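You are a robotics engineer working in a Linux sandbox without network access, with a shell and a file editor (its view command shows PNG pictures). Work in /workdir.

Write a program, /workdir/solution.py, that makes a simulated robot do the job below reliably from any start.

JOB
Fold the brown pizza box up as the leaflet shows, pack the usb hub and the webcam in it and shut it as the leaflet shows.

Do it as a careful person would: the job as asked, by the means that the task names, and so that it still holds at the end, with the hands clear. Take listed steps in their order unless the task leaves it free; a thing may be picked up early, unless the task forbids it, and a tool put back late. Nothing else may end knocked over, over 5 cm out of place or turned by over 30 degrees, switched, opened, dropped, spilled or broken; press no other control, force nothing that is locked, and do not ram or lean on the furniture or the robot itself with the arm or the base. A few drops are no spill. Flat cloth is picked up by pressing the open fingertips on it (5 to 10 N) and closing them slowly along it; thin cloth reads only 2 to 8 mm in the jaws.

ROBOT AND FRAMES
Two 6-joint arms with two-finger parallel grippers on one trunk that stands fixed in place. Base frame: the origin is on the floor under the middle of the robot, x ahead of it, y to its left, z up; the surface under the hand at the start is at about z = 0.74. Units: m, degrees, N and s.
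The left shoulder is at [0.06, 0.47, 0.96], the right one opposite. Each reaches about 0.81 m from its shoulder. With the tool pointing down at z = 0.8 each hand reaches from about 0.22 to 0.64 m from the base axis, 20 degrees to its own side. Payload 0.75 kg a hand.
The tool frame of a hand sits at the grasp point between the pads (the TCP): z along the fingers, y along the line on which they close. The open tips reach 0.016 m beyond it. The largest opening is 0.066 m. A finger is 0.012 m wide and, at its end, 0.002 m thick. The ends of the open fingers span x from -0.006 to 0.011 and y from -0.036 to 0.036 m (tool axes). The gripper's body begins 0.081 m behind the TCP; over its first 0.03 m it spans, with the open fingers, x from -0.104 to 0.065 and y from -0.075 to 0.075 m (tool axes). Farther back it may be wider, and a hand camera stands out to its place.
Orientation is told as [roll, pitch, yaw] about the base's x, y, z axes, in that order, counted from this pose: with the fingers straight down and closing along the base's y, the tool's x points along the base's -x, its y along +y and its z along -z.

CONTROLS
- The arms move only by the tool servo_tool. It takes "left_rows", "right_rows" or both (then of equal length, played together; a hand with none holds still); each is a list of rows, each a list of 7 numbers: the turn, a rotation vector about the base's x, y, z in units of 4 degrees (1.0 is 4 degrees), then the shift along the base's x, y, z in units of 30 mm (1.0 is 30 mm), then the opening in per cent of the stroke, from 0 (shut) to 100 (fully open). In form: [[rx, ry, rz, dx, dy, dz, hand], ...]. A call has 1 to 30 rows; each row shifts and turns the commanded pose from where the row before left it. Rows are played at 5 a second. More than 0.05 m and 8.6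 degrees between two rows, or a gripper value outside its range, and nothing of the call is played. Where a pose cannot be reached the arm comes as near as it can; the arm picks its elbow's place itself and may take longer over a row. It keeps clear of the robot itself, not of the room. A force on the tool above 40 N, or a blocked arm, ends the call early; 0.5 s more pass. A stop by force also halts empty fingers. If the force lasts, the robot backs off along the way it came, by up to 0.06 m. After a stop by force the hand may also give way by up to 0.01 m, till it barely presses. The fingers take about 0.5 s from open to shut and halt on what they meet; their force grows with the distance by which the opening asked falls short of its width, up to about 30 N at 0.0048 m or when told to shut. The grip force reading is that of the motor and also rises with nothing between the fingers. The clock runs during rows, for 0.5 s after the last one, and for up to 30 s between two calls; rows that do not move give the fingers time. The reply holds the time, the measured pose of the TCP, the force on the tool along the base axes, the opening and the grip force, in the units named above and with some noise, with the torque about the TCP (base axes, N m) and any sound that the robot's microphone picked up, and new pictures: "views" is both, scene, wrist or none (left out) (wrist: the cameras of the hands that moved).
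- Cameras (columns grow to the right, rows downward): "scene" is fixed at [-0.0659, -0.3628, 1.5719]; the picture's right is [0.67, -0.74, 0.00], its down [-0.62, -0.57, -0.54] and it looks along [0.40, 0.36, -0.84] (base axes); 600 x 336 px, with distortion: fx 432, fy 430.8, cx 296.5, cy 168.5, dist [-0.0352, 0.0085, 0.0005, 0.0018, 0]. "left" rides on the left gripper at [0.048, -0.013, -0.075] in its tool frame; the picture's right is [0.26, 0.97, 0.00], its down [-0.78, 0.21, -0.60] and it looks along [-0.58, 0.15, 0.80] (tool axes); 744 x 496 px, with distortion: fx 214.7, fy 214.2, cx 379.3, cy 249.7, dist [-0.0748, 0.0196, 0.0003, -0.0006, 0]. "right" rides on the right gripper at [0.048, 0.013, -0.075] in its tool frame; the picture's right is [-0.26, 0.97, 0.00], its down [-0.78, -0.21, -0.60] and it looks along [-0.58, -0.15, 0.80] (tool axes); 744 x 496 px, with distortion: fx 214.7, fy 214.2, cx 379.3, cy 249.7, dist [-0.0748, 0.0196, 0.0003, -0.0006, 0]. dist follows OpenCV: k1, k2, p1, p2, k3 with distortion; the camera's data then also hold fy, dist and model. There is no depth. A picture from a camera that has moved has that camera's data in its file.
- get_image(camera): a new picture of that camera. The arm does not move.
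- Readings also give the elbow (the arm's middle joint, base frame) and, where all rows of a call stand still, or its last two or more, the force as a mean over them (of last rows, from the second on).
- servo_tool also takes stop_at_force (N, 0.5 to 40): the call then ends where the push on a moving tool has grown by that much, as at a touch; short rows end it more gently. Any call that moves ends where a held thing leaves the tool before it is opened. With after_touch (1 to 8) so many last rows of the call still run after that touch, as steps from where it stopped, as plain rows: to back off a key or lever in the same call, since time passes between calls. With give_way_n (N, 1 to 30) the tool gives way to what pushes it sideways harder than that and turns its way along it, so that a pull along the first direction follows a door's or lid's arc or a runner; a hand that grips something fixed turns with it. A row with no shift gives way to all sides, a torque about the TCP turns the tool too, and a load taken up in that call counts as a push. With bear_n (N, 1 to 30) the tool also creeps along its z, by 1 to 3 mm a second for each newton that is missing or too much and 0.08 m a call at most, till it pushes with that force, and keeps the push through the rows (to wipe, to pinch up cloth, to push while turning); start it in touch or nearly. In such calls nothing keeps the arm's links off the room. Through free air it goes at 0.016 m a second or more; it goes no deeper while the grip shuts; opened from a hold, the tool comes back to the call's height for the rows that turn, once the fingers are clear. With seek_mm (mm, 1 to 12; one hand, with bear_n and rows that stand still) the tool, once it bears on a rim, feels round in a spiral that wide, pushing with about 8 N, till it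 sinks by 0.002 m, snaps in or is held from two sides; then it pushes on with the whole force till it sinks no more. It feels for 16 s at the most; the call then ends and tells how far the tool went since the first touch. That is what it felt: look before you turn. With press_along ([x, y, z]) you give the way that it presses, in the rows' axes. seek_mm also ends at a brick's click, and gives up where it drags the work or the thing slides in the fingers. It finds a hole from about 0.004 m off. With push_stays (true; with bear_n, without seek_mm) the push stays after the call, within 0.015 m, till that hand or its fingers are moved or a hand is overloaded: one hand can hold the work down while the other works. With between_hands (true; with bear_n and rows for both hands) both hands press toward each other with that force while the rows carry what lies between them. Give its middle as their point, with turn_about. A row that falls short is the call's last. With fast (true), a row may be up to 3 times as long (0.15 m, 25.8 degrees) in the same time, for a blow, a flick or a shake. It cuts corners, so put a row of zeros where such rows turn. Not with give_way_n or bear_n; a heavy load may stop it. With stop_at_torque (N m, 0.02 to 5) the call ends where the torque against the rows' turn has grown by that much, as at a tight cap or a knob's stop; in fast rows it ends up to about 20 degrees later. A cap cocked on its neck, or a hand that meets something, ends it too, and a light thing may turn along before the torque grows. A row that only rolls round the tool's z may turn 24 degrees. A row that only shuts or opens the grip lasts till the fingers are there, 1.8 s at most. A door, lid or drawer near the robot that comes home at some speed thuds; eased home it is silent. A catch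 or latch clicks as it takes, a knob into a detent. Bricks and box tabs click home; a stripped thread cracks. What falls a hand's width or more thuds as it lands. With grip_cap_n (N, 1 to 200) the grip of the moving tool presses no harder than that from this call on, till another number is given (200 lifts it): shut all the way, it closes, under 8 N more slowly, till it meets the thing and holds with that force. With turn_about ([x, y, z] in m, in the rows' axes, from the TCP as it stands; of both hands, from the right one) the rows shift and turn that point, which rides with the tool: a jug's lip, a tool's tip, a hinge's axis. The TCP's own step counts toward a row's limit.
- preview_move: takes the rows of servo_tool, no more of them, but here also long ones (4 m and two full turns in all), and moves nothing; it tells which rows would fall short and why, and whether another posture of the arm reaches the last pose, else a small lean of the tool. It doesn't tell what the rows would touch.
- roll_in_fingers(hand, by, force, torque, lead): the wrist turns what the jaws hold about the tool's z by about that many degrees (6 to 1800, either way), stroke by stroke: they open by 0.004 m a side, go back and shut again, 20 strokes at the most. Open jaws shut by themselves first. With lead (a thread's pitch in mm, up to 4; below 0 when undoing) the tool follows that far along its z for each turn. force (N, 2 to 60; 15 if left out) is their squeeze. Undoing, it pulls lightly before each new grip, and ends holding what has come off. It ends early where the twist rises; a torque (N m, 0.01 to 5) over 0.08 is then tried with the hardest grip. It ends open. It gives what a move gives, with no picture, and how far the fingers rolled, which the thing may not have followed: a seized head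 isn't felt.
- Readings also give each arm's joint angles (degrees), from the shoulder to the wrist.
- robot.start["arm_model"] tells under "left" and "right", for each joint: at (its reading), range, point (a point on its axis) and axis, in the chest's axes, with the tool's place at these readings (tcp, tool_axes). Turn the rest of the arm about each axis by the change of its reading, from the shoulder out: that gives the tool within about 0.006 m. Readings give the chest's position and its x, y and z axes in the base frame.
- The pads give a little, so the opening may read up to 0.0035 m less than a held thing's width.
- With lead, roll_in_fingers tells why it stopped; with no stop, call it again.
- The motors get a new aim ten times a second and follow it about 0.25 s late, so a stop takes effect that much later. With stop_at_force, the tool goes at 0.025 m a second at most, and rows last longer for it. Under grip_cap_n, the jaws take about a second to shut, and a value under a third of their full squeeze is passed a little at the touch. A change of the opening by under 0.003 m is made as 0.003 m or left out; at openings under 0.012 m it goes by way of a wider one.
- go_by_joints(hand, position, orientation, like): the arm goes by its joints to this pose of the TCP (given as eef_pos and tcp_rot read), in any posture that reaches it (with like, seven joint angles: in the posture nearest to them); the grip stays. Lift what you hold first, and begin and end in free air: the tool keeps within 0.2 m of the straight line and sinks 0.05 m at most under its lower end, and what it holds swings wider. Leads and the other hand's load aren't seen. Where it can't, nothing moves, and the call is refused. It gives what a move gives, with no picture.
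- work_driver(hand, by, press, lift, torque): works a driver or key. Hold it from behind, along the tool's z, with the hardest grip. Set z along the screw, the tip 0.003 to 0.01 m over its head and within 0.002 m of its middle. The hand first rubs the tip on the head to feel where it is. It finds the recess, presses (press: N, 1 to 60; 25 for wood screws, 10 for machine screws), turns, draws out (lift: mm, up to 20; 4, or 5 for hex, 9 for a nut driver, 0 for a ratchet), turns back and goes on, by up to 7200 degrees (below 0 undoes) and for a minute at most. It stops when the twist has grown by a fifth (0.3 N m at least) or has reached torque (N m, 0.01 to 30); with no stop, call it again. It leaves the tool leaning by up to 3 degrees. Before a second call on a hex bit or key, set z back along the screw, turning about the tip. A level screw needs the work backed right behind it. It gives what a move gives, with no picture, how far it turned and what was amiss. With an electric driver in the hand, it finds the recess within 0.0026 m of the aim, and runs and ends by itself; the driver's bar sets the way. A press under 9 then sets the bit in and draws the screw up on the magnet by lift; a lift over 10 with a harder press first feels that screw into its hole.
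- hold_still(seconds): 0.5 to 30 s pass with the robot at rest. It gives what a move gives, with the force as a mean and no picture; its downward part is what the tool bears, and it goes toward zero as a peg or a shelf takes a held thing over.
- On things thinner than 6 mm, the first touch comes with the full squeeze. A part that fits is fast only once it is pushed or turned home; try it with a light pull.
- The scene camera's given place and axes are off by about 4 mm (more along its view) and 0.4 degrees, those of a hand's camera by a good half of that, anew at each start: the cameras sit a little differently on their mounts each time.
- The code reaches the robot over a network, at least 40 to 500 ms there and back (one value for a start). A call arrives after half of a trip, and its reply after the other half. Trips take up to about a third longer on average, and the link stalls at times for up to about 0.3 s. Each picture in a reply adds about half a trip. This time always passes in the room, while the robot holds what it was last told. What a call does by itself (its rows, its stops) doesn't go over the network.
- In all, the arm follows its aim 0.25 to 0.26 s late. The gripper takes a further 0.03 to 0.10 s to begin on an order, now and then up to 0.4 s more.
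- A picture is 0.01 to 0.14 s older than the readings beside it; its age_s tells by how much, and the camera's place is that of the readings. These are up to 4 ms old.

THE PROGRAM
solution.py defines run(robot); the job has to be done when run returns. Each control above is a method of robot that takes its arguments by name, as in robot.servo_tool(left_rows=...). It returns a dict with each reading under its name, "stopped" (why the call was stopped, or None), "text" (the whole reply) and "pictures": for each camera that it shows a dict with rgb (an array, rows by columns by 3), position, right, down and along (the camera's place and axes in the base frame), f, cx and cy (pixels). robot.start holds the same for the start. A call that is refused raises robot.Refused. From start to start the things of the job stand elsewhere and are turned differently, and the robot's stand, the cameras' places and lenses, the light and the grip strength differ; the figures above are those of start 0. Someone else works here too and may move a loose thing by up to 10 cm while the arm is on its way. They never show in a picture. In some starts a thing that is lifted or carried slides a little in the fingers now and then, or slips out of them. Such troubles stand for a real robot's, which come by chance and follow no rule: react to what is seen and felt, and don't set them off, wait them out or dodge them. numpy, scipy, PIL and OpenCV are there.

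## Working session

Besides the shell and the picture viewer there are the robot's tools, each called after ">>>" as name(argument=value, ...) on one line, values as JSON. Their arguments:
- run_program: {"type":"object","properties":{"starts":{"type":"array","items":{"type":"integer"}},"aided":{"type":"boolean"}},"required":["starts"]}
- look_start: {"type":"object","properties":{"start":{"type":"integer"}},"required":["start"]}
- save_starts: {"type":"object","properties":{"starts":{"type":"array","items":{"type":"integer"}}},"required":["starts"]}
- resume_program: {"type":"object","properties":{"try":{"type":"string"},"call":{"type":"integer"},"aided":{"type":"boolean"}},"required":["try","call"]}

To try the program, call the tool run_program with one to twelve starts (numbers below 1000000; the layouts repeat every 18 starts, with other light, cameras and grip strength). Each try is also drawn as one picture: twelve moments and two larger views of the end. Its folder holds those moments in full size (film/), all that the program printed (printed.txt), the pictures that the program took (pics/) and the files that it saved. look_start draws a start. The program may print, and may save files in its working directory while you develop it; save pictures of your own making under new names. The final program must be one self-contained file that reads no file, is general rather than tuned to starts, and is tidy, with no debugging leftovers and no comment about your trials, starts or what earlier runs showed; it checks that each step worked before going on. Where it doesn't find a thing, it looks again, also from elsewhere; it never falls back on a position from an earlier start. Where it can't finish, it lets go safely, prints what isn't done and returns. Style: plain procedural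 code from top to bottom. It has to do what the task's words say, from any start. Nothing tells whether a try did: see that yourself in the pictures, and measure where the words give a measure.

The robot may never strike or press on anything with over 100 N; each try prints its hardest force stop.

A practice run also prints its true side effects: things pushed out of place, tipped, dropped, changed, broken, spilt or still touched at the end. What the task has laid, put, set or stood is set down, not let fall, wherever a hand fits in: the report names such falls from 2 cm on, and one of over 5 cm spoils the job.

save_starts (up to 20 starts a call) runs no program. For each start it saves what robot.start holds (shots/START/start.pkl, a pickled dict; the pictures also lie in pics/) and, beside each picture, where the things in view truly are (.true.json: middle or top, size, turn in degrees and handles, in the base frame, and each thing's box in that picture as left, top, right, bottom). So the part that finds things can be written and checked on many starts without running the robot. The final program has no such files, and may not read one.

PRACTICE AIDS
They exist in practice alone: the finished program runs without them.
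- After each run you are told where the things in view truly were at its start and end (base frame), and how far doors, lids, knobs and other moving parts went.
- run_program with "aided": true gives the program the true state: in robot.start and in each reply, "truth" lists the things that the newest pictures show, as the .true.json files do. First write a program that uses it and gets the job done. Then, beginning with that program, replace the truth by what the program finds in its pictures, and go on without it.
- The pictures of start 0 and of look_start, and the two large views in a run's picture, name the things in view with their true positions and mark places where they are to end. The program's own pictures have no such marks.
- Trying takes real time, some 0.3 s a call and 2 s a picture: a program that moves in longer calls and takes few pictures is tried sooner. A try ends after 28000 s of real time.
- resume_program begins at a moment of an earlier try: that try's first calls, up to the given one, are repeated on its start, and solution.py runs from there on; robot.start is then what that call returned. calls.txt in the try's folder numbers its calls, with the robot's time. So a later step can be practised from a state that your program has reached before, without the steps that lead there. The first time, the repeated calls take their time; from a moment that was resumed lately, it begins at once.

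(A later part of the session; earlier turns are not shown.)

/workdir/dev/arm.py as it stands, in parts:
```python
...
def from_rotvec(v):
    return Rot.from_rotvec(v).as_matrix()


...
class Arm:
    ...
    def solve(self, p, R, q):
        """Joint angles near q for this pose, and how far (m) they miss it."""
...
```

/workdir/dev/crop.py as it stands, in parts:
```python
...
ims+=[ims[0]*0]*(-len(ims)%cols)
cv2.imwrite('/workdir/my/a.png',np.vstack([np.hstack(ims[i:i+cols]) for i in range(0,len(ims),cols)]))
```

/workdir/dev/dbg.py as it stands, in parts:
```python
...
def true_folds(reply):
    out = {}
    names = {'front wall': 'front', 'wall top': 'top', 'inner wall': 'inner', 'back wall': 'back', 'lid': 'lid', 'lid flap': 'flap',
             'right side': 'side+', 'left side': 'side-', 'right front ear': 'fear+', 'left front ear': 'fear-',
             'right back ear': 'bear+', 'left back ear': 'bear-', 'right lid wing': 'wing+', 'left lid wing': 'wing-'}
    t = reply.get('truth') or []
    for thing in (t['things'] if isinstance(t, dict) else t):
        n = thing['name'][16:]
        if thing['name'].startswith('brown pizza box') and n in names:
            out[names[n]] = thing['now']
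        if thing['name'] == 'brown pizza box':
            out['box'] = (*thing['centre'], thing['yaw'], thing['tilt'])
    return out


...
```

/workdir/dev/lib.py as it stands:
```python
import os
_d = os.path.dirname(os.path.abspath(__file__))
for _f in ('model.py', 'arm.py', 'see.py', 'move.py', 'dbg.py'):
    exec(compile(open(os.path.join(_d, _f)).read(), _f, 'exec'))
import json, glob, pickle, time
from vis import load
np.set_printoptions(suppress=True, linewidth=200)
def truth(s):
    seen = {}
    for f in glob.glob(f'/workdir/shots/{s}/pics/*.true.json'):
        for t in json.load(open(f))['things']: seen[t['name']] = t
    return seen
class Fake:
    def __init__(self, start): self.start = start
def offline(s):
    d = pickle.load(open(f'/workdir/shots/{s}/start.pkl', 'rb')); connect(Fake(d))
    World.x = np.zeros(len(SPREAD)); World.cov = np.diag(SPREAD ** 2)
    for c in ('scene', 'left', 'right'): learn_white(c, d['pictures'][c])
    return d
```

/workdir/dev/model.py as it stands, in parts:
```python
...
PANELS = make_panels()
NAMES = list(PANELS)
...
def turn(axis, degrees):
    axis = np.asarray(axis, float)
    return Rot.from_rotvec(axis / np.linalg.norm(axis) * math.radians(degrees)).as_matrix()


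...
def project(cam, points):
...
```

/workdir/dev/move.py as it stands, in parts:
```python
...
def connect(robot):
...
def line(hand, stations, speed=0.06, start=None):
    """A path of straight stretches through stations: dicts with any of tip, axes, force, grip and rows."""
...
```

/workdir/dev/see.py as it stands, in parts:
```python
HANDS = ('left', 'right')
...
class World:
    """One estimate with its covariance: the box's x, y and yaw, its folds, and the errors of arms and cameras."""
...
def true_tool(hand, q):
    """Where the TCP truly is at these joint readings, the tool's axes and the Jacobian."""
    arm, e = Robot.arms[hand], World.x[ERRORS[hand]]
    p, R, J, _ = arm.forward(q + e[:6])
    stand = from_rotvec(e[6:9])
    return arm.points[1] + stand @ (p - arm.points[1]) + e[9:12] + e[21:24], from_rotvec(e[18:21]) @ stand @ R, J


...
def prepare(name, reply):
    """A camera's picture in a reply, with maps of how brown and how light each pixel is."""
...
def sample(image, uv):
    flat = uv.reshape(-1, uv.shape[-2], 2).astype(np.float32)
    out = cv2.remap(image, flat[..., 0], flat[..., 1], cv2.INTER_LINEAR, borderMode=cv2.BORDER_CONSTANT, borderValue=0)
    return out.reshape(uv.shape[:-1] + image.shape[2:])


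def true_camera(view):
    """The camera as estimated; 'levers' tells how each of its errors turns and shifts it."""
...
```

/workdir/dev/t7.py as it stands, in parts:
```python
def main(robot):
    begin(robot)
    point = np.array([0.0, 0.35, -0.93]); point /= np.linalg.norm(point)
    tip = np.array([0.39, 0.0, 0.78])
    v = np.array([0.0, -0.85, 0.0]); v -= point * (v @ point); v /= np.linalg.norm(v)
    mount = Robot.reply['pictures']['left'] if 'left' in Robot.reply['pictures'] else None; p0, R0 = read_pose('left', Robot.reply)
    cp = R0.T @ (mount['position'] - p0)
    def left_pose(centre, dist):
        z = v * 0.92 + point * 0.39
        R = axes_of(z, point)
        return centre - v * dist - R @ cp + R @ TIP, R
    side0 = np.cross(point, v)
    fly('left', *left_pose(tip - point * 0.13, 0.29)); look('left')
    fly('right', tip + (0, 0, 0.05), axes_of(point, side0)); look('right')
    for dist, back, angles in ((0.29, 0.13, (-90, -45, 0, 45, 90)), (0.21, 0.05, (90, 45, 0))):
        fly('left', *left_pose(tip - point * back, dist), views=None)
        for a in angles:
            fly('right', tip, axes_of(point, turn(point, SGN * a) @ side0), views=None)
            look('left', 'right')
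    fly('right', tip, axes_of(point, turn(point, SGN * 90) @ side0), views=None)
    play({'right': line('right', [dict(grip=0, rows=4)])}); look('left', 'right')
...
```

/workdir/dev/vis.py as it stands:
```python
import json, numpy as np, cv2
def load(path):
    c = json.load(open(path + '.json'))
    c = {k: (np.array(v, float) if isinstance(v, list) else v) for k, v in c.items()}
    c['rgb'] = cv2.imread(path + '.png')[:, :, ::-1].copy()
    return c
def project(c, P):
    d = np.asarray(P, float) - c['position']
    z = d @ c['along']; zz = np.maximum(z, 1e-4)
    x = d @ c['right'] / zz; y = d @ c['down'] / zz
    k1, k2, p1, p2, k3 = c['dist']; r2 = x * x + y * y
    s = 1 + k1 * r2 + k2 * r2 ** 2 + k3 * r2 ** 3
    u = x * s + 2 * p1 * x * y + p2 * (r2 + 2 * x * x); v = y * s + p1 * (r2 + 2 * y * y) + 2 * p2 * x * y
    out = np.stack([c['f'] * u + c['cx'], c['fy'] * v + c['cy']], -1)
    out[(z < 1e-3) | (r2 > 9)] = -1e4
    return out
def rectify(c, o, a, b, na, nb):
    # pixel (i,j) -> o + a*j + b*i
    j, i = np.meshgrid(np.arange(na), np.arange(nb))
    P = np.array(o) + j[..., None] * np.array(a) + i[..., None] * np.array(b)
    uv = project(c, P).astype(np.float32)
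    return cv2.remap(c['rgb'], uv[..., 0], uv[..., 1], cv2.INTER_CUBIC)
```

```bash
cd /workdir/dev; cat > hand_view.py <<'E'
from lib import *
import sys
d=pickle.load(open('/workdir/runs/013_start12/log.pkl','rb')); connect(Fake(d['start']))
L={e['n']:e for e in d['log'] if e['kind']=='look'}
def get(n):
    e=L[n]; World.x=e['x']; cam=true_camera(e['views'][0]); p,R,_=true_tool('right',e['views'][1]['q']); return cam,p,R
def rect(n,axis,off=0,lim=(130,-230,30),s=3):
    cam,p,R=get(n)
    a=np.arange(-lim[0],lim[0],1/s); z=np.arange(lim[1],lim[2],1/s); A,Z=np.meshgrid(a,z)
    P=p+(A[...,None]*R[:,axis]+Z[...,None]*R[:,2]+off*R[:,1-axis])/1000
    uv=project(cam,P).astype(np.float32)
    im=cv2.remap(cam['rgb'][:,:,::-1],uv[...,0],uv[...,1],cv2.INTER_CUBIC); im=(255*np.clip(im/255*1.6,0,1)**0.55).astype(np.uint8)
    ov=im.copy()
    for k in range(-lim[0]//20*20,lim[0],20):
        cv2.line(ov,(int((k+lim[0])*s),0),(int((k+lim[0])*s),2000),(0,255,255),1); cv2.putText(im,str(k),(int((k+lim[0])*s),12),0,0.4,(0,0,255),1);cv2.putText(ov,str(k),(int((k+lim[0])*s),12),0,0.4,(0,0,255),1)
    for k in range(lim[1]//20*20,lim[2],20):
        cv2.line(ov,(0,int((k-lim[1])*s)),(2000,int((k-lim[1])*s)),(0,255,255),1); cv2.putText(im,str(k),(0,int((k-lim[1])*s)),0,0.4,(0,0,255),1);cv2.putText(ov,str(k),(0,int((k-lim[1])*s)),0,0.4,(0,0,255),1)
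    print(n,'camera in tool',(R.T@(cam['position']-p)*1000).round())
    return cv2.addWeighted(im,0.75,ov,0.25,0)
if __name__=='__main__':
    cv2.imwrite('/workdir/my/a.png',np.hstack([rect(6,1,s=2.5),rect(8,0,s=2.5),rect(10,1,s=2.5)]))
E
python3 hand_view.py
```

```text
6 camera in tool [-288.    0. -113.]
8 camera in tool [  -1.  291. -118.]
10 camera in tool [ 292.   -1. -115.]
```

View /workdir/my/a.png

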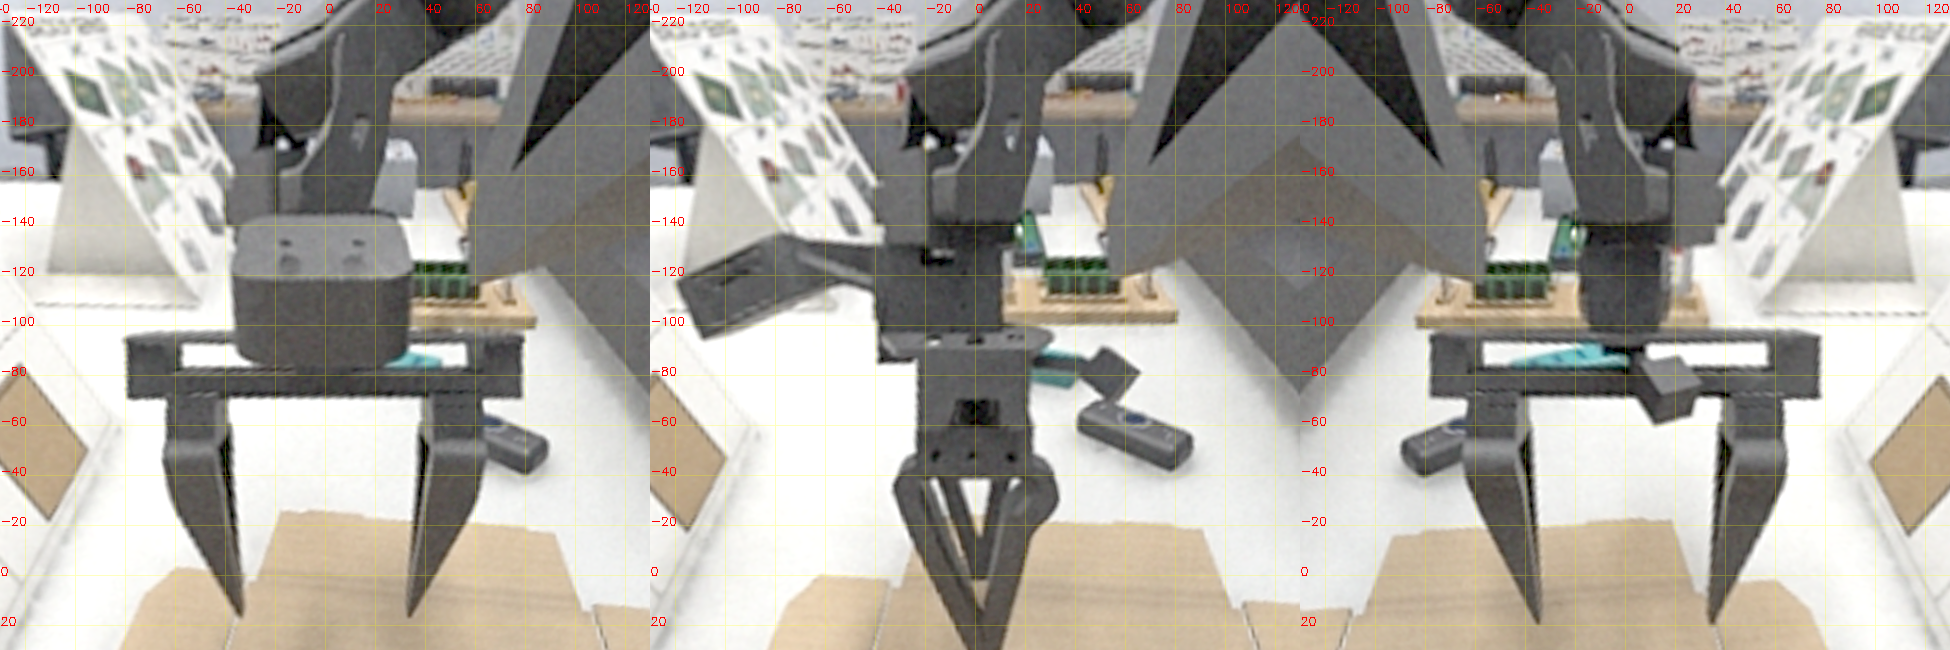

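```bash
cd /workdir/dev; python3 - <<'E'
from hand_view import *
lim=(80,-110,30)
cv2.imwrite('/workdir/my/a.png',np.hstack([rect(11,1,0,lim,4),rect(13,0,43,lim,4),rect(14,1,0,lim,4)]))
E
```

```text
11 camera in tool [214.  -2. -34.]
13 camera in tool [  2. 216. -34.]
14 camera in tool [215.  -1. -37.]
```

View /workdir/my/a.png

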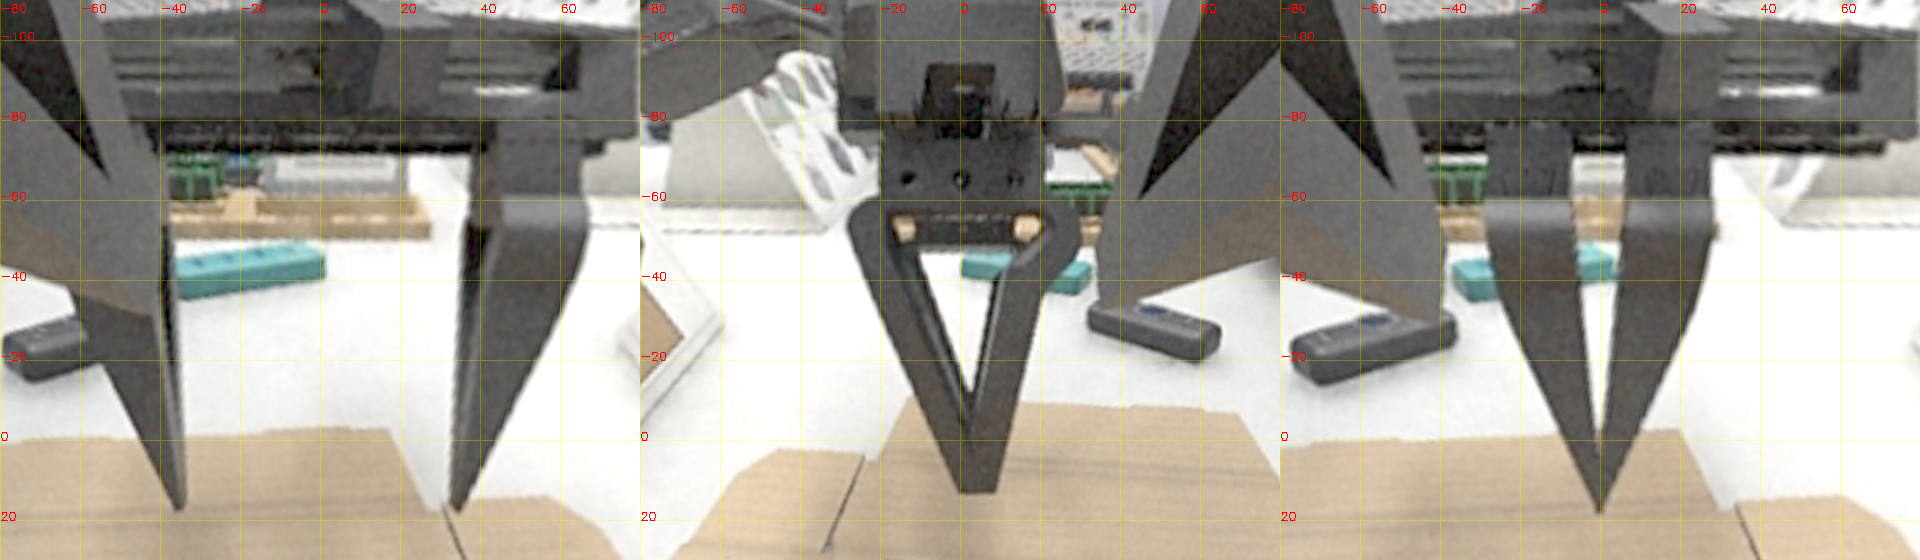

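```bash
cd /workdir
cd dev; cat > an9.py <<'E'
from lib import *
im=np.full((1500,1980,3),255,np.uint8)
for s in range(18):
    t=truth(s); ox,oy=(s%4)*495,(s//4)*300
    def P(p): return (int(ox+(0.65-p[1])*420),int(oy+(0.72-p[0])*420))
    row=[]
    b=t['brown pizza box']; B=turn((0,0,1),b['yaw'])[:2,:2]
    for n in NAMES: cv2.polylines(im,[np.array([P(B@p/1000+b['centre'][:2]) for p in np.array(PANELS[n][3],float)])],True,(40,90,150),1)
    for n,th in t.items():
        if n.startswith('brown') or 'size' not in th or 'centre' not in th: continue
        R=turn((0,0,1),th.get('yaw',0))[:2,:2]; sx,sy=th['size'][:2]
        col=(150,150,0) if n=='usb hub' else (0,0,0) if n=='webcam' else (0,0,255) if n=='leaflet' else (150,150,150)
        cv2.polylines(im,[np.array([P(R@(a*sx/2,c*sy/2)+th['centre'][:2]) for a,c in((1,1),(1,-1),(-1,-1),(-1,1))])],True,col,2 if n in('usb hub','webcam') else 1)
        if n in('usb hub','webcam','leaflet','slotted holder'): row.append('%s %s %d'%(n[:4],th['centre'][:2],th['yaw'])+(' %s'%th['size'] if n=='leaflet' else ''))
    cv2.line(im,P((0.177,0.64)),P((0.177,-0.5)),(255,0,0),1); cv2.line(im,P((0.1,0)),P((0.6,0)),(220,220,220),1)
    for y in(0.47,-0.47): cv2.circle(im,P((0.06,y)),4,(255,0,0),-1)
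    cv2.putText(im,str(s),(ox+5,oy+25),0,0.8,(0,0,0),2); print(s,b['centre'][:2],b['yaw'],' | '.join(sorted(row)))
cv2.imwrite('/workdir/my/a.png',im)
E
python3 an9.py
```

```text
0 [0.353, 0.105] -13.0 slot [0.337, -0.37] -90 | usb  [0.315, -0.263] 147 | webc [0.358, -0.188] -3
1 [0.391, 0.166] -5.0 usb  [0.425, -0.123] -62 | webc [0.338, -0.114] -91
2 [0.356, 0.144] 30.0 usb  [0.488, -0.127] 148 | webc [0.315, -0.104] -5
3 [0.389, 0.125] -10.0 usb  [0.444, -0.16] 149 | webc [0.245, -0.113] 78
4 [0.371, 0.121] -11.0 slot [0.437, -0.37] -90 | usb  [0.552, -0.225] 70 | webc [0.439, -0.227] 26
5 [0.435, 0.238] -20.0 usb  [0.498, -0.037] -140 | webc [0.294, -0.046] -152
6 [0.241, 0.088] 1.0 leaf [0.623, 0.042] -88 [0.42, 0.193, 0.265] | usb  [0.447, -0.237] 4 | webc [0.288, -0.167] -172
7 [0.31, 0.145] 29.0 slot [0.387, -0.32] -90 | usb  [0.27, -0.124] -162 | webc [0.385, -0.093] -155
8 [0.382, 0.075] 6.0 usb  [0.496, -0.224] -167 | webc [0.332, -0.21] -74
9 [0.425, 0.123] 15.0 slot [0.487, -0.37] -90 | usb  [0.604, -0.237] -11 | webc [0.383, -0.26] 84
10 [0.277, 0.1] 5.0 slot [0.337, -0.37] -90 | usb  [0.457, -0.242] -176 | webc [0.341, -0.176] 90
11 [0.4, 0.076] 19.0 slot [0.438, -0.37] -90 | usb  [0.366, -0.26] -6 | webc [0.541, -0.183] 93
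12 [0.358, 0.087] -5.0 leaf [0.625, 0.015] -89 [0.42, 0.193, 0.265] | usb  [0.35, -0.286] -26 | webc [0.286, -0.18] -42
13 [0.385, 0.1] -16.0 usb  [0.546, -0.163] 32 | webc [0.409, -0.135] -159
14 [0.44, 0.017] 12.0 slot [0.437, -0.37] -90 | usb  [0.568, -0.232] -82 | webc [0.344, -0.219] 72
15 [0.298, 0.111] -8.0 leaf [0.655, 0.174] -100 [0.42, 0.193, 0.265] | usb  [0.57, -0.162] 179 | webc [0.474, -0.075] -55
16 [0.366, 0.171] -14.0 leaf [0.655, 0.259] -90 [0.42, 0.193, 0.265] | usb  [0.323, -0.109] 130 | webc [0.442, -0.08] -71
17 [0.442, 0.238] 12.0 usb  [0.47, -0.063] -67 | webc [0.289, -0.14] 91
```

View /workdir/my/a.png

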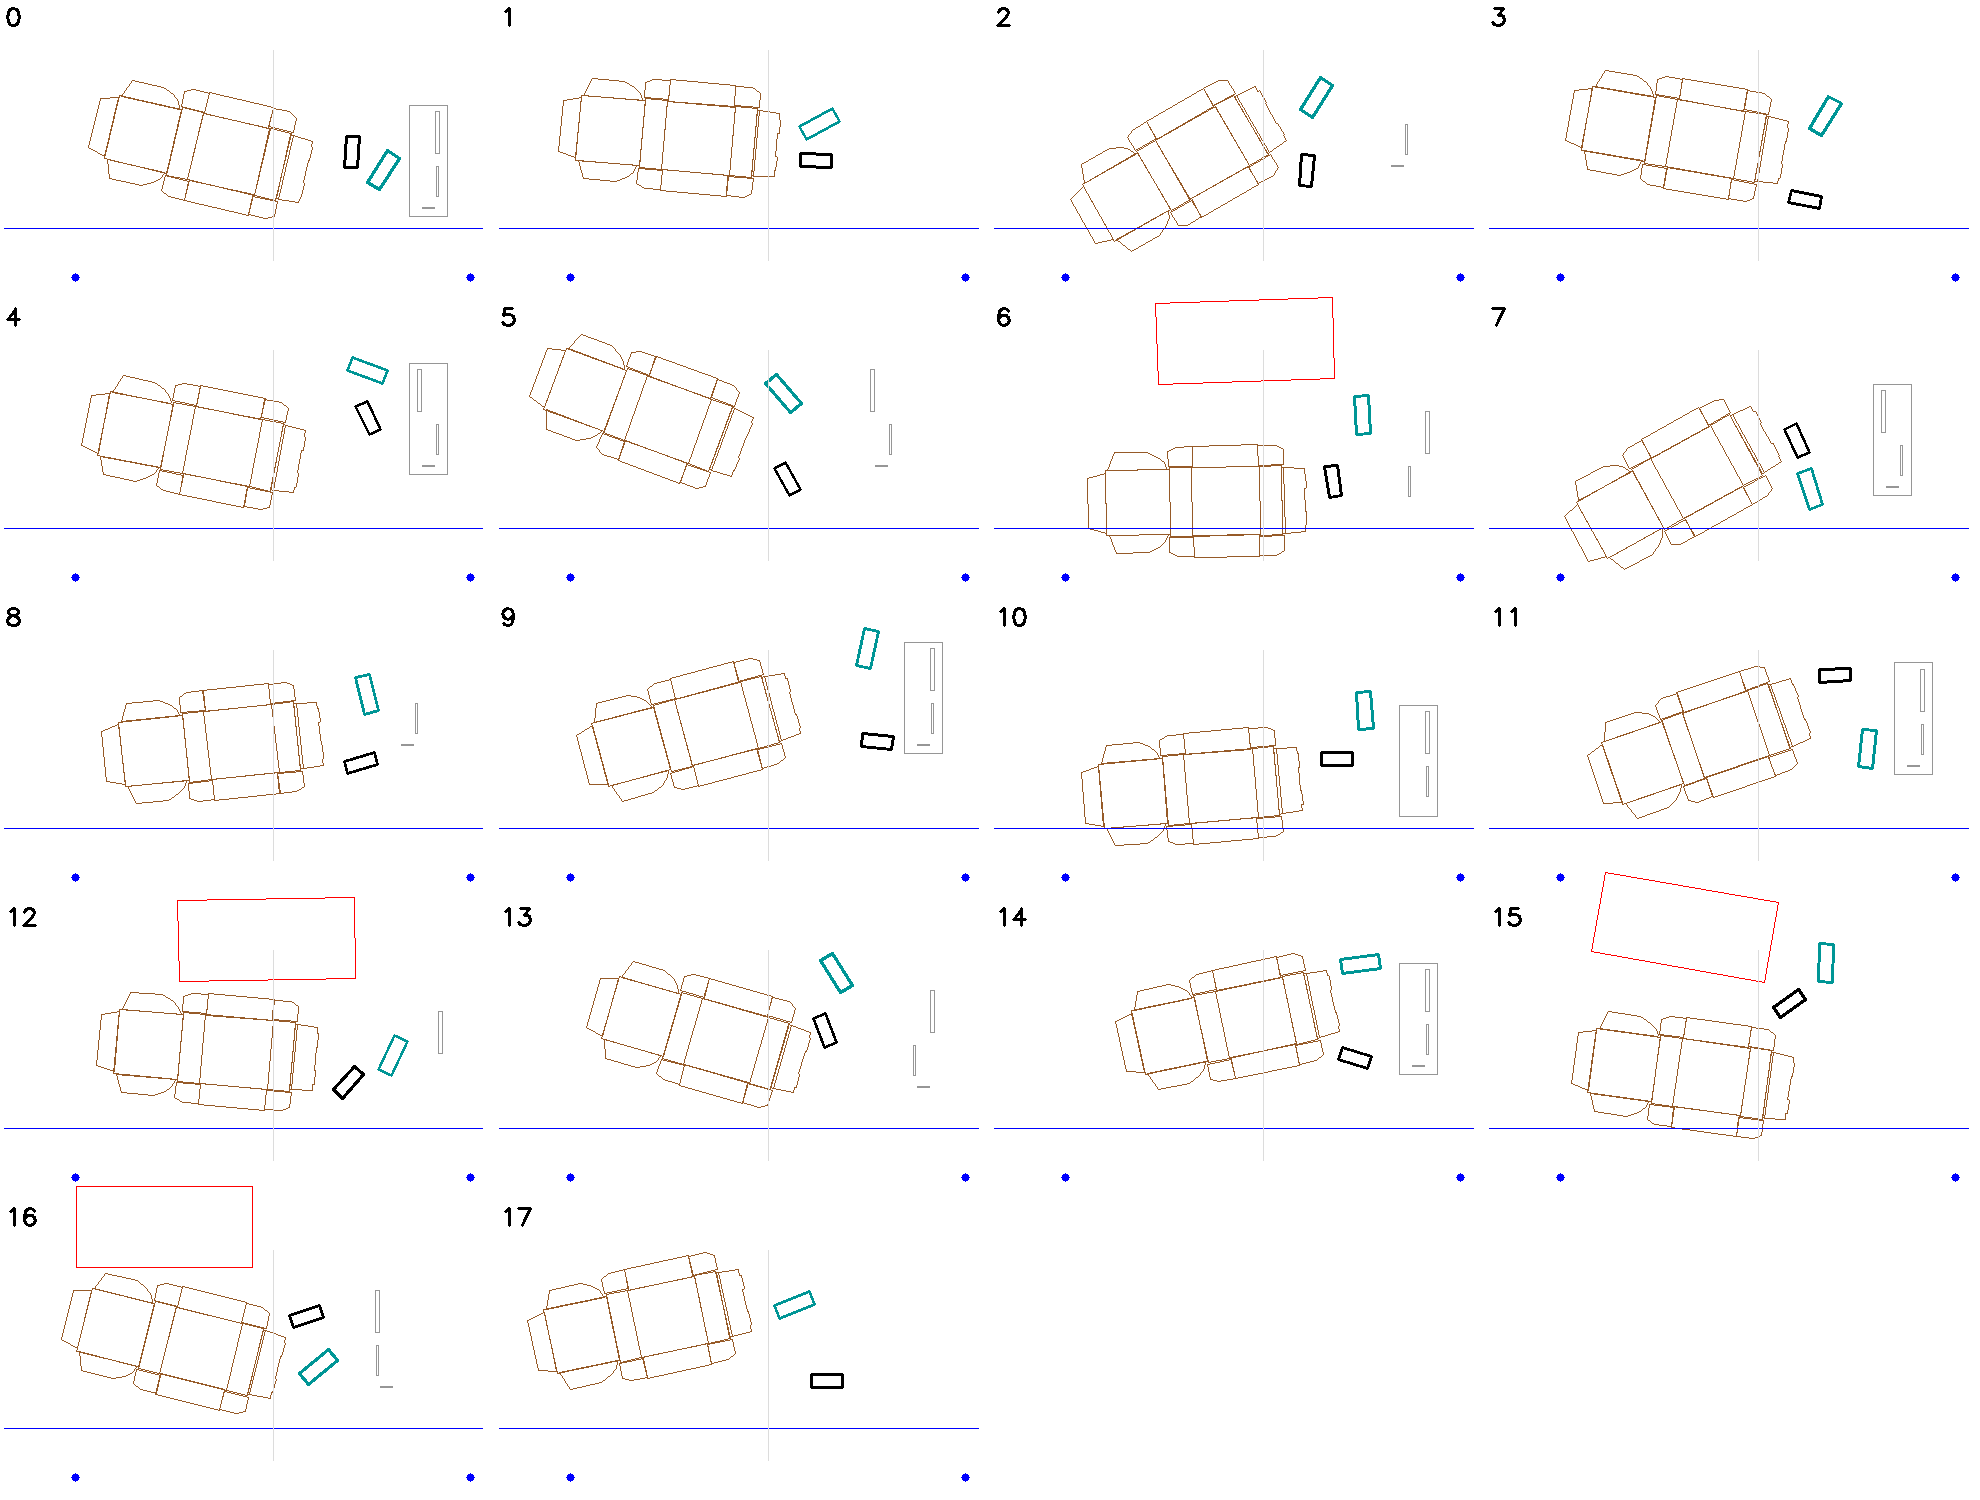

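```bash
cd /workdir/dev; cat > an9.py <<'E'
from lib import *
from vis import rectify
ims=[]
for s in range(18):
    c=load(f'/workdir/shots/{s}/pics/000_scene')
    k=0.0028
    im=rectify(c,(0.76,0.68,0.74),(0,-k,0),(-k,0,0),400,250)[:,:,::-1]
    im=np.clip(im*(190/np.percentile(im,92)),0,255).astype(np.uint8).copy()
    for x,col in((0.5,(0,0,255)),(0.55,(0,200,255)),(0.177,(255,0,0))):
        r=int((0.76-x)/k); im[r,::3]=col
    im[::3,int(0.68/k)]=(0,255,0)
    cv2.putText(im,str(s),(5,240),0,0.8,(0,255,255),2); ims.append(im)
ims+=[ims[0]*0]*2
cv2.imwrite('/workdir/my/a.png',np.vstack([np.hstack(ims[i:i+5]) for i in range(0,20,5)]))
E
python3 an9.py
```

```text
(no output)
```

View /workdir/my/a.png

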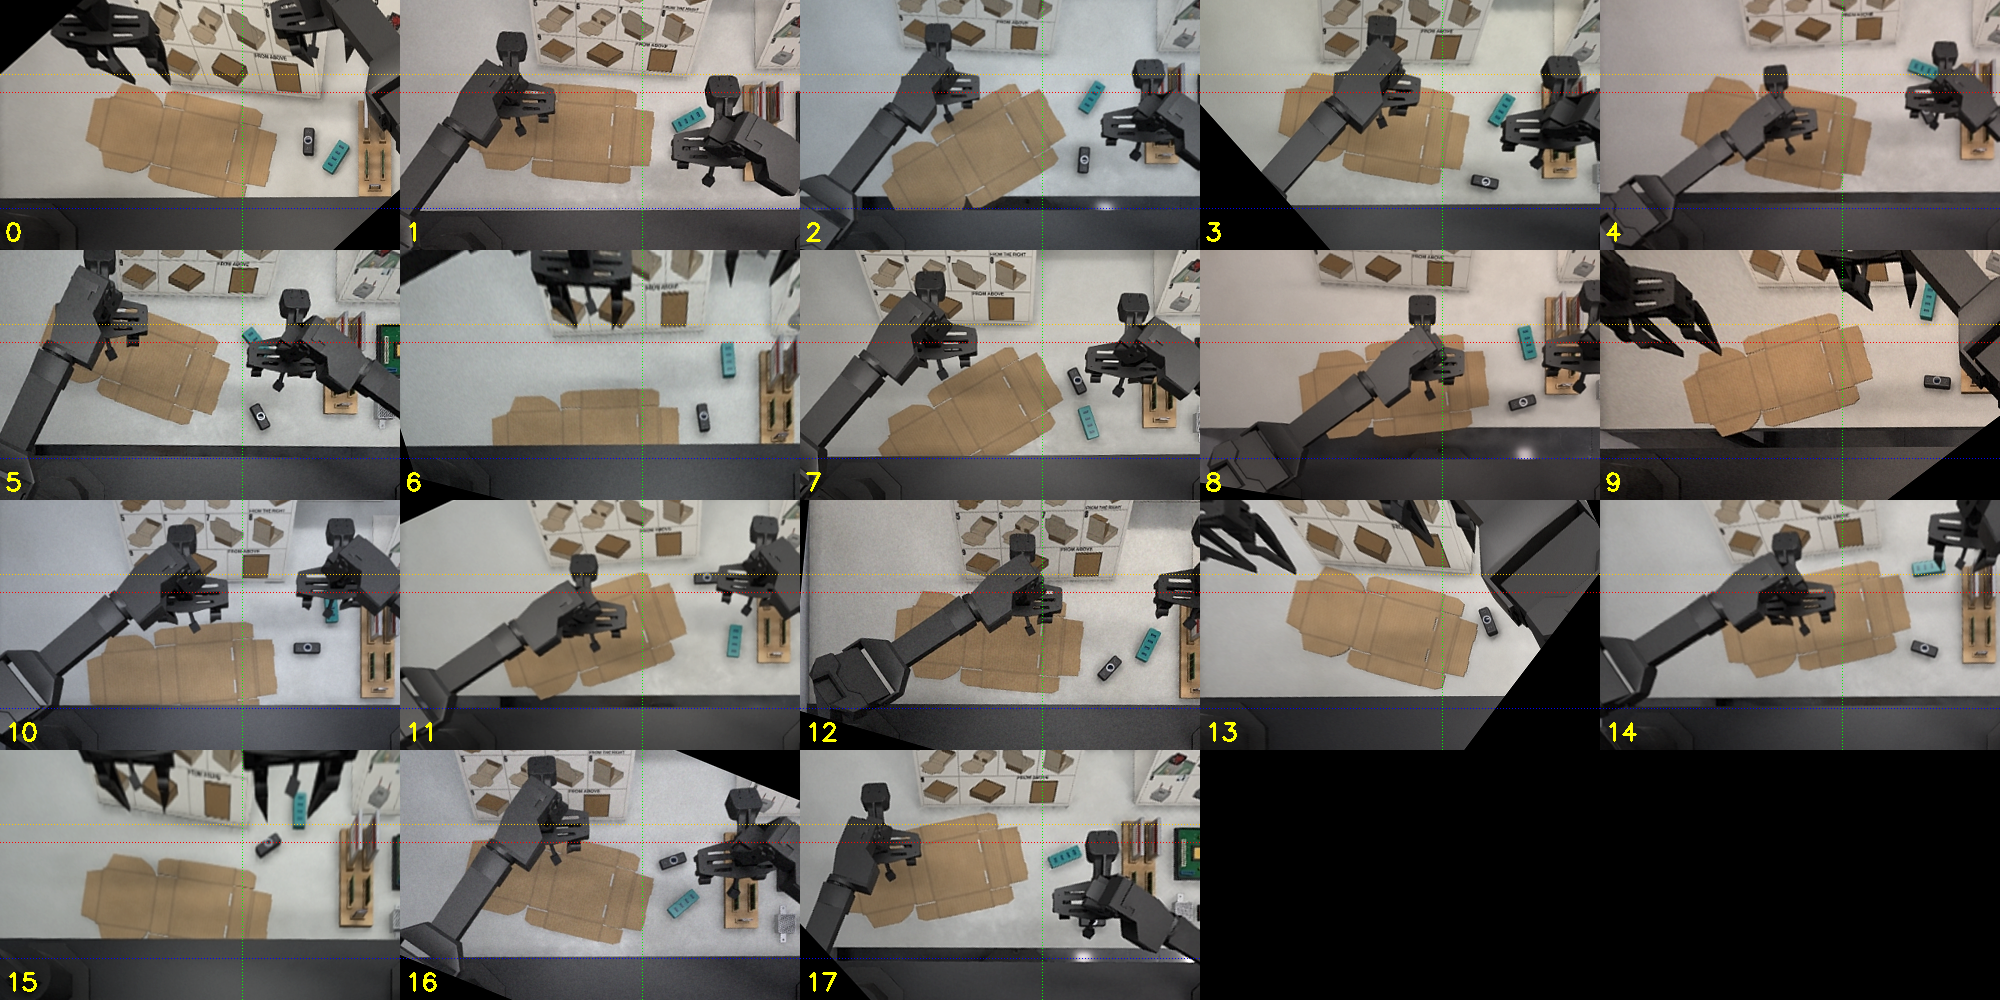

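```bash
cd /workdir/dev; cat > fing.py <<'E'
from lib import *
from scipy.optimize import least_squares
pics=[]
for s in range(18):
    d=offline(s)
    for h in HANDS:
        v=prepare(h,d); v['w']=d[h+'_gripper_width']; v['s']=s; pics.append(v)
def lines(P):
    A,B,C,D=P[0:3],P[3:6],P[6:9],P[9:12]   # tip -x, tip +x, up the pad's -x edge, up the outer +x edge
    return [(C,A,np.linspace(0.05,0.9,12)),(A,B,np.linspace(0.25,0.75,5)),(B,D,np.linspace(0.1,0.95,12))]
P0=np.array([-0.5,0,16, 8.5,0.5,16, -14,2.8,-19, 15,16,-19.])
def pts(P,w):
    out=[];dirs=[]
    for sg in(1,-1):
        for a,b,t in lines(P):
            for k in t:
                p=(a+(b-a)*k)/1000; out.append([p[0],sg*(p[1]+w/2),p[2]]); dd=(b-a)/np.linalg.norm(b-a); dirs.append([dd[0],sg*dd[1],dd[2]])
    return np.array(out),np.array(dirs)
def cam(v,e):
    ax=from_rotvec(e[:3])@v['mount'][:,1:]
    return dict(v,position=v['mount'][:,0]+e[3:],right=ax[:,0],down=ax[:,1],along=ax[:,2])
def measure(v,e,P,reach):
    p,dd=pts(P,v['w']); c=cam(v,e); uv=project(c,p); t=project(c,p+1e-3*dd)-uv; t/=np.linalg.norm(t,axis=1)[:,None]
    n=np.c_[t[:,1],-t[:,0]]; inside=project(c,np.c_[np.full(len(p),0.004),np.sign(p[:,1])*(v['w']/2+0.003),np.zeros(len(p))])
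    n*=np.sign(((uv-inside)*n).sum(1))[:,None]
    o=np.arange(-reach,reach+0.1,0.5); L=sample(v['light'],uv[:,None]+n[:,None]*o[:,None]); g=(L[:,2:]-L[:,:-2])
    k=np.clip(g.argmax(1),1,g.shape[1]-2); r=np.arange(len(k)); a,b,c_=g[r,k-1],g[r,k],g[r,k+1]
    off=o[1:-1][k]+0.5*np.clip(0.5*(a-c_)/np.minimum(a-2*b+c_,-1e-6),-0.5,0.5)
    return uv+n*off[:,None],n,np.clip((b-4)/8,0,1)
E=np.zeros((len(pics),6)); P=P0.copy(); SP=np.array([0.004]*3+[0.0022]*3)
for it,reach in enumerate((14,10,6,4,3,3)):
    M=[measure(v,e,P,reach) for v,e in zip(pics,E)]
    def res1(v,e,P,m): return ((project(cam(v,e),pts(P,v['w'])[0])-m[0])*m[1]).sum(1)*m[2]
    sc=max(reach/5,0.5)
    for i,v in enumerate(pics): E[i]=least_squares(lambda e: np.r_[res1(v,e,P,M[i]),e/SP*0.5],E[i],loss='cauchy',f_scale=sc*2,x_scale=SP).x
    # joint step
    n=len(pics); H=np.zeros((12+6*n,)*2); g=np.zeros(12+6*n)
    for i,v in enumerate(pics):
        r=res1(v,E[i],P,M[i]); w=1/(1+(r/sc)**2)/0.5**2
        JP=np.stack([(res1(v,E[i],P+0.01*k,M[i])-r)/0.01 for k in np.eye(12)],1); JE=np.stack([(res1(v,E[i]+1e-5*k,P,M[i])-r)/1e-5 for k in np.eye(6)],1)
        J=np.c_[JP,JE]; ix=np.r_[0:12,12+6*i:18+6*i]; H[np.ix_(ix,ix)]+=J.T@(J*w[:,None]); g[ix]-=J.T@(w*r)
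    pr=np.r_[[1/2**2,1/0.7**2,1/0.7**2]*2,[1/3**2,1/2**2,1/0.1**2]*2,np.tile(1/SP**2,n)]; H+=np.diag(pr); g-=pr*np.r_[P-P0,E.ravel()]
    dx=np.linalg.solve(H,g); P+=dx[:12]; E+=dx[12:].reshape(n,6)
    R=np.array([res1(v,E[i],P,M[i]) for i,v in enumerate(pics)]); print(reach,P.round(2),'med res',np.median(np.abs(R[R!=0])).round(2))
print('mean',(E[:,3:]*1000).mean(0).round(2),'sd',(E[:,3:]*1000).std(0).round(2),np.degrees(E[:,:3]).std(0).round(2))
print('left',(E[::2,3:]*1000).mean(0).round(2),'right',(E[1::2,3:]*1000).mean(0).round(2))
print((E[:,3:]*1000).round(1).reshape(18,6)); print([int(((np.abs(r)<1)&(m[2]>0.3)).sum()) for r,m in zip(R,M)])
ims=[]
for i in (0,1,10,13,24,25):
    v=pics[i]; im=cv2.resize((255*np.clip(v['rgb'][:,:,::-1]/255*1.4,0,1)**0.7).astype(np.uint8),None,fx=3,fy=3,interpolation=cv2.INTER_CUBIC)
    for p in project(cam(v,E[i]),pts(P,v['w'])[0]): cv2.circle(im,tuple(np.round((p+0.5)*3-0.5).astype(int)),2,(0,255,0),-1)
    ims.append(cv2.rotate(im[3*130:3*330,3*220:3*540],cv2.ROTATE_180))
cv2.imwrite('/workdir/my/a.png',np.vstack([np.hstack(ims[i:i+2]) for i in (0,2,4)]))
E
python3 fing.py
```

```text
14 [ -0.93  -0.18  15.91   9.01   0.24  16.68 -12.57   2.83 -19.02  16.47  14.64 -19.  ] med res 0.14
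10 [ -0.82  -0.24  15.62   9.01   0.2   16.57 -12.54   2.83 -19.    16.39  14.79 -19.  ] med res 0.12
6 [ -0.79  -0.24  15.54   9.     0.2   16.56 -12.52   2.84 -19.    16.32  14.91 -19.  ] med res 0.1
4 [ -0.78  -0.24  15.51   8.99   0.21  16.57 -12.57   2.87 -19.    16.29  15.01 -19.  ] med res 0.09
3 [ -0.79  -0.23  15.55   9.01   0.21  16.53 -12.58   2.87 -19.    16.26  15.1  -19.  ] med res 0.09
3 [ -0.79  -0.23  15.52   9.     0.2   16.56 -12.57   2.87 -19.    16.27  15.09 -19.  ] med res 0.09
mean [-0.05 -0.21  0.  ] sd [1.64 1.34 1.98] [0.12 0.07 0.19]
left [-0.29 -0.21  0.43] right [ 0.2  -0.22 -0.43]
[[-1.2 -0.4 -0.5  1.8 -0.5 -2.3]
 [ 3.2 -0.7 -1.7  0.4 -0.5 -1.6]
 [ 1.3  0.7 -3.2 -0.5 -2.6  1.2]
 [-0.8 -0.   4.6 -0.6 -0.2  1.5]
 [-1.8 -1.5  0.2 -1.3 -2.   0.1]
 [ 1.1  0.4  1.4 -1.1 -0.1  2.1]
 [ 1.4  0.1 -3.8 -0.7  1.3 -0.7]
 [ 0.5 -0.   3.4  0.3  0.6 -1.9]
 [-2.5 -0.3  1.1 -2.2 -2.2  0.6]
 [-2.7  2.2  0.   2.   2.2 -2.1]
 [ 0.6  0.2  0.2  2.3 -0.3  0.8]
 [ 1.  -0.8  1.8  2.6 -1.  -0.9]
 [ 0.7 -0.5  0.9  2.   2.6 -1.1]
 [ 1.1 -0.9  0.1  0.3  0.6 -1.9]
 [ 1.1 -1.6 -1.3 -0.3 -3.1  3.2]
 [-2.8  0.8 -0.3  0.8 -1.5 -1.3]
 [-3.   0.2  0.2 -0.7  2.7 -0.9]
 [-2.5 -1.6  4.6 -1.4  0.2 -2.5]]
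[58, 56, 57, 57, 58, 52, 58, 55, 58, 54, 56, 57, 58, 57, 58, 56, 58, 48, 58, 55, 58, 58, 58, 52, 58, 55, 58, 57, 58, 50, 58, 57, 58, 54, 58, 56]
```

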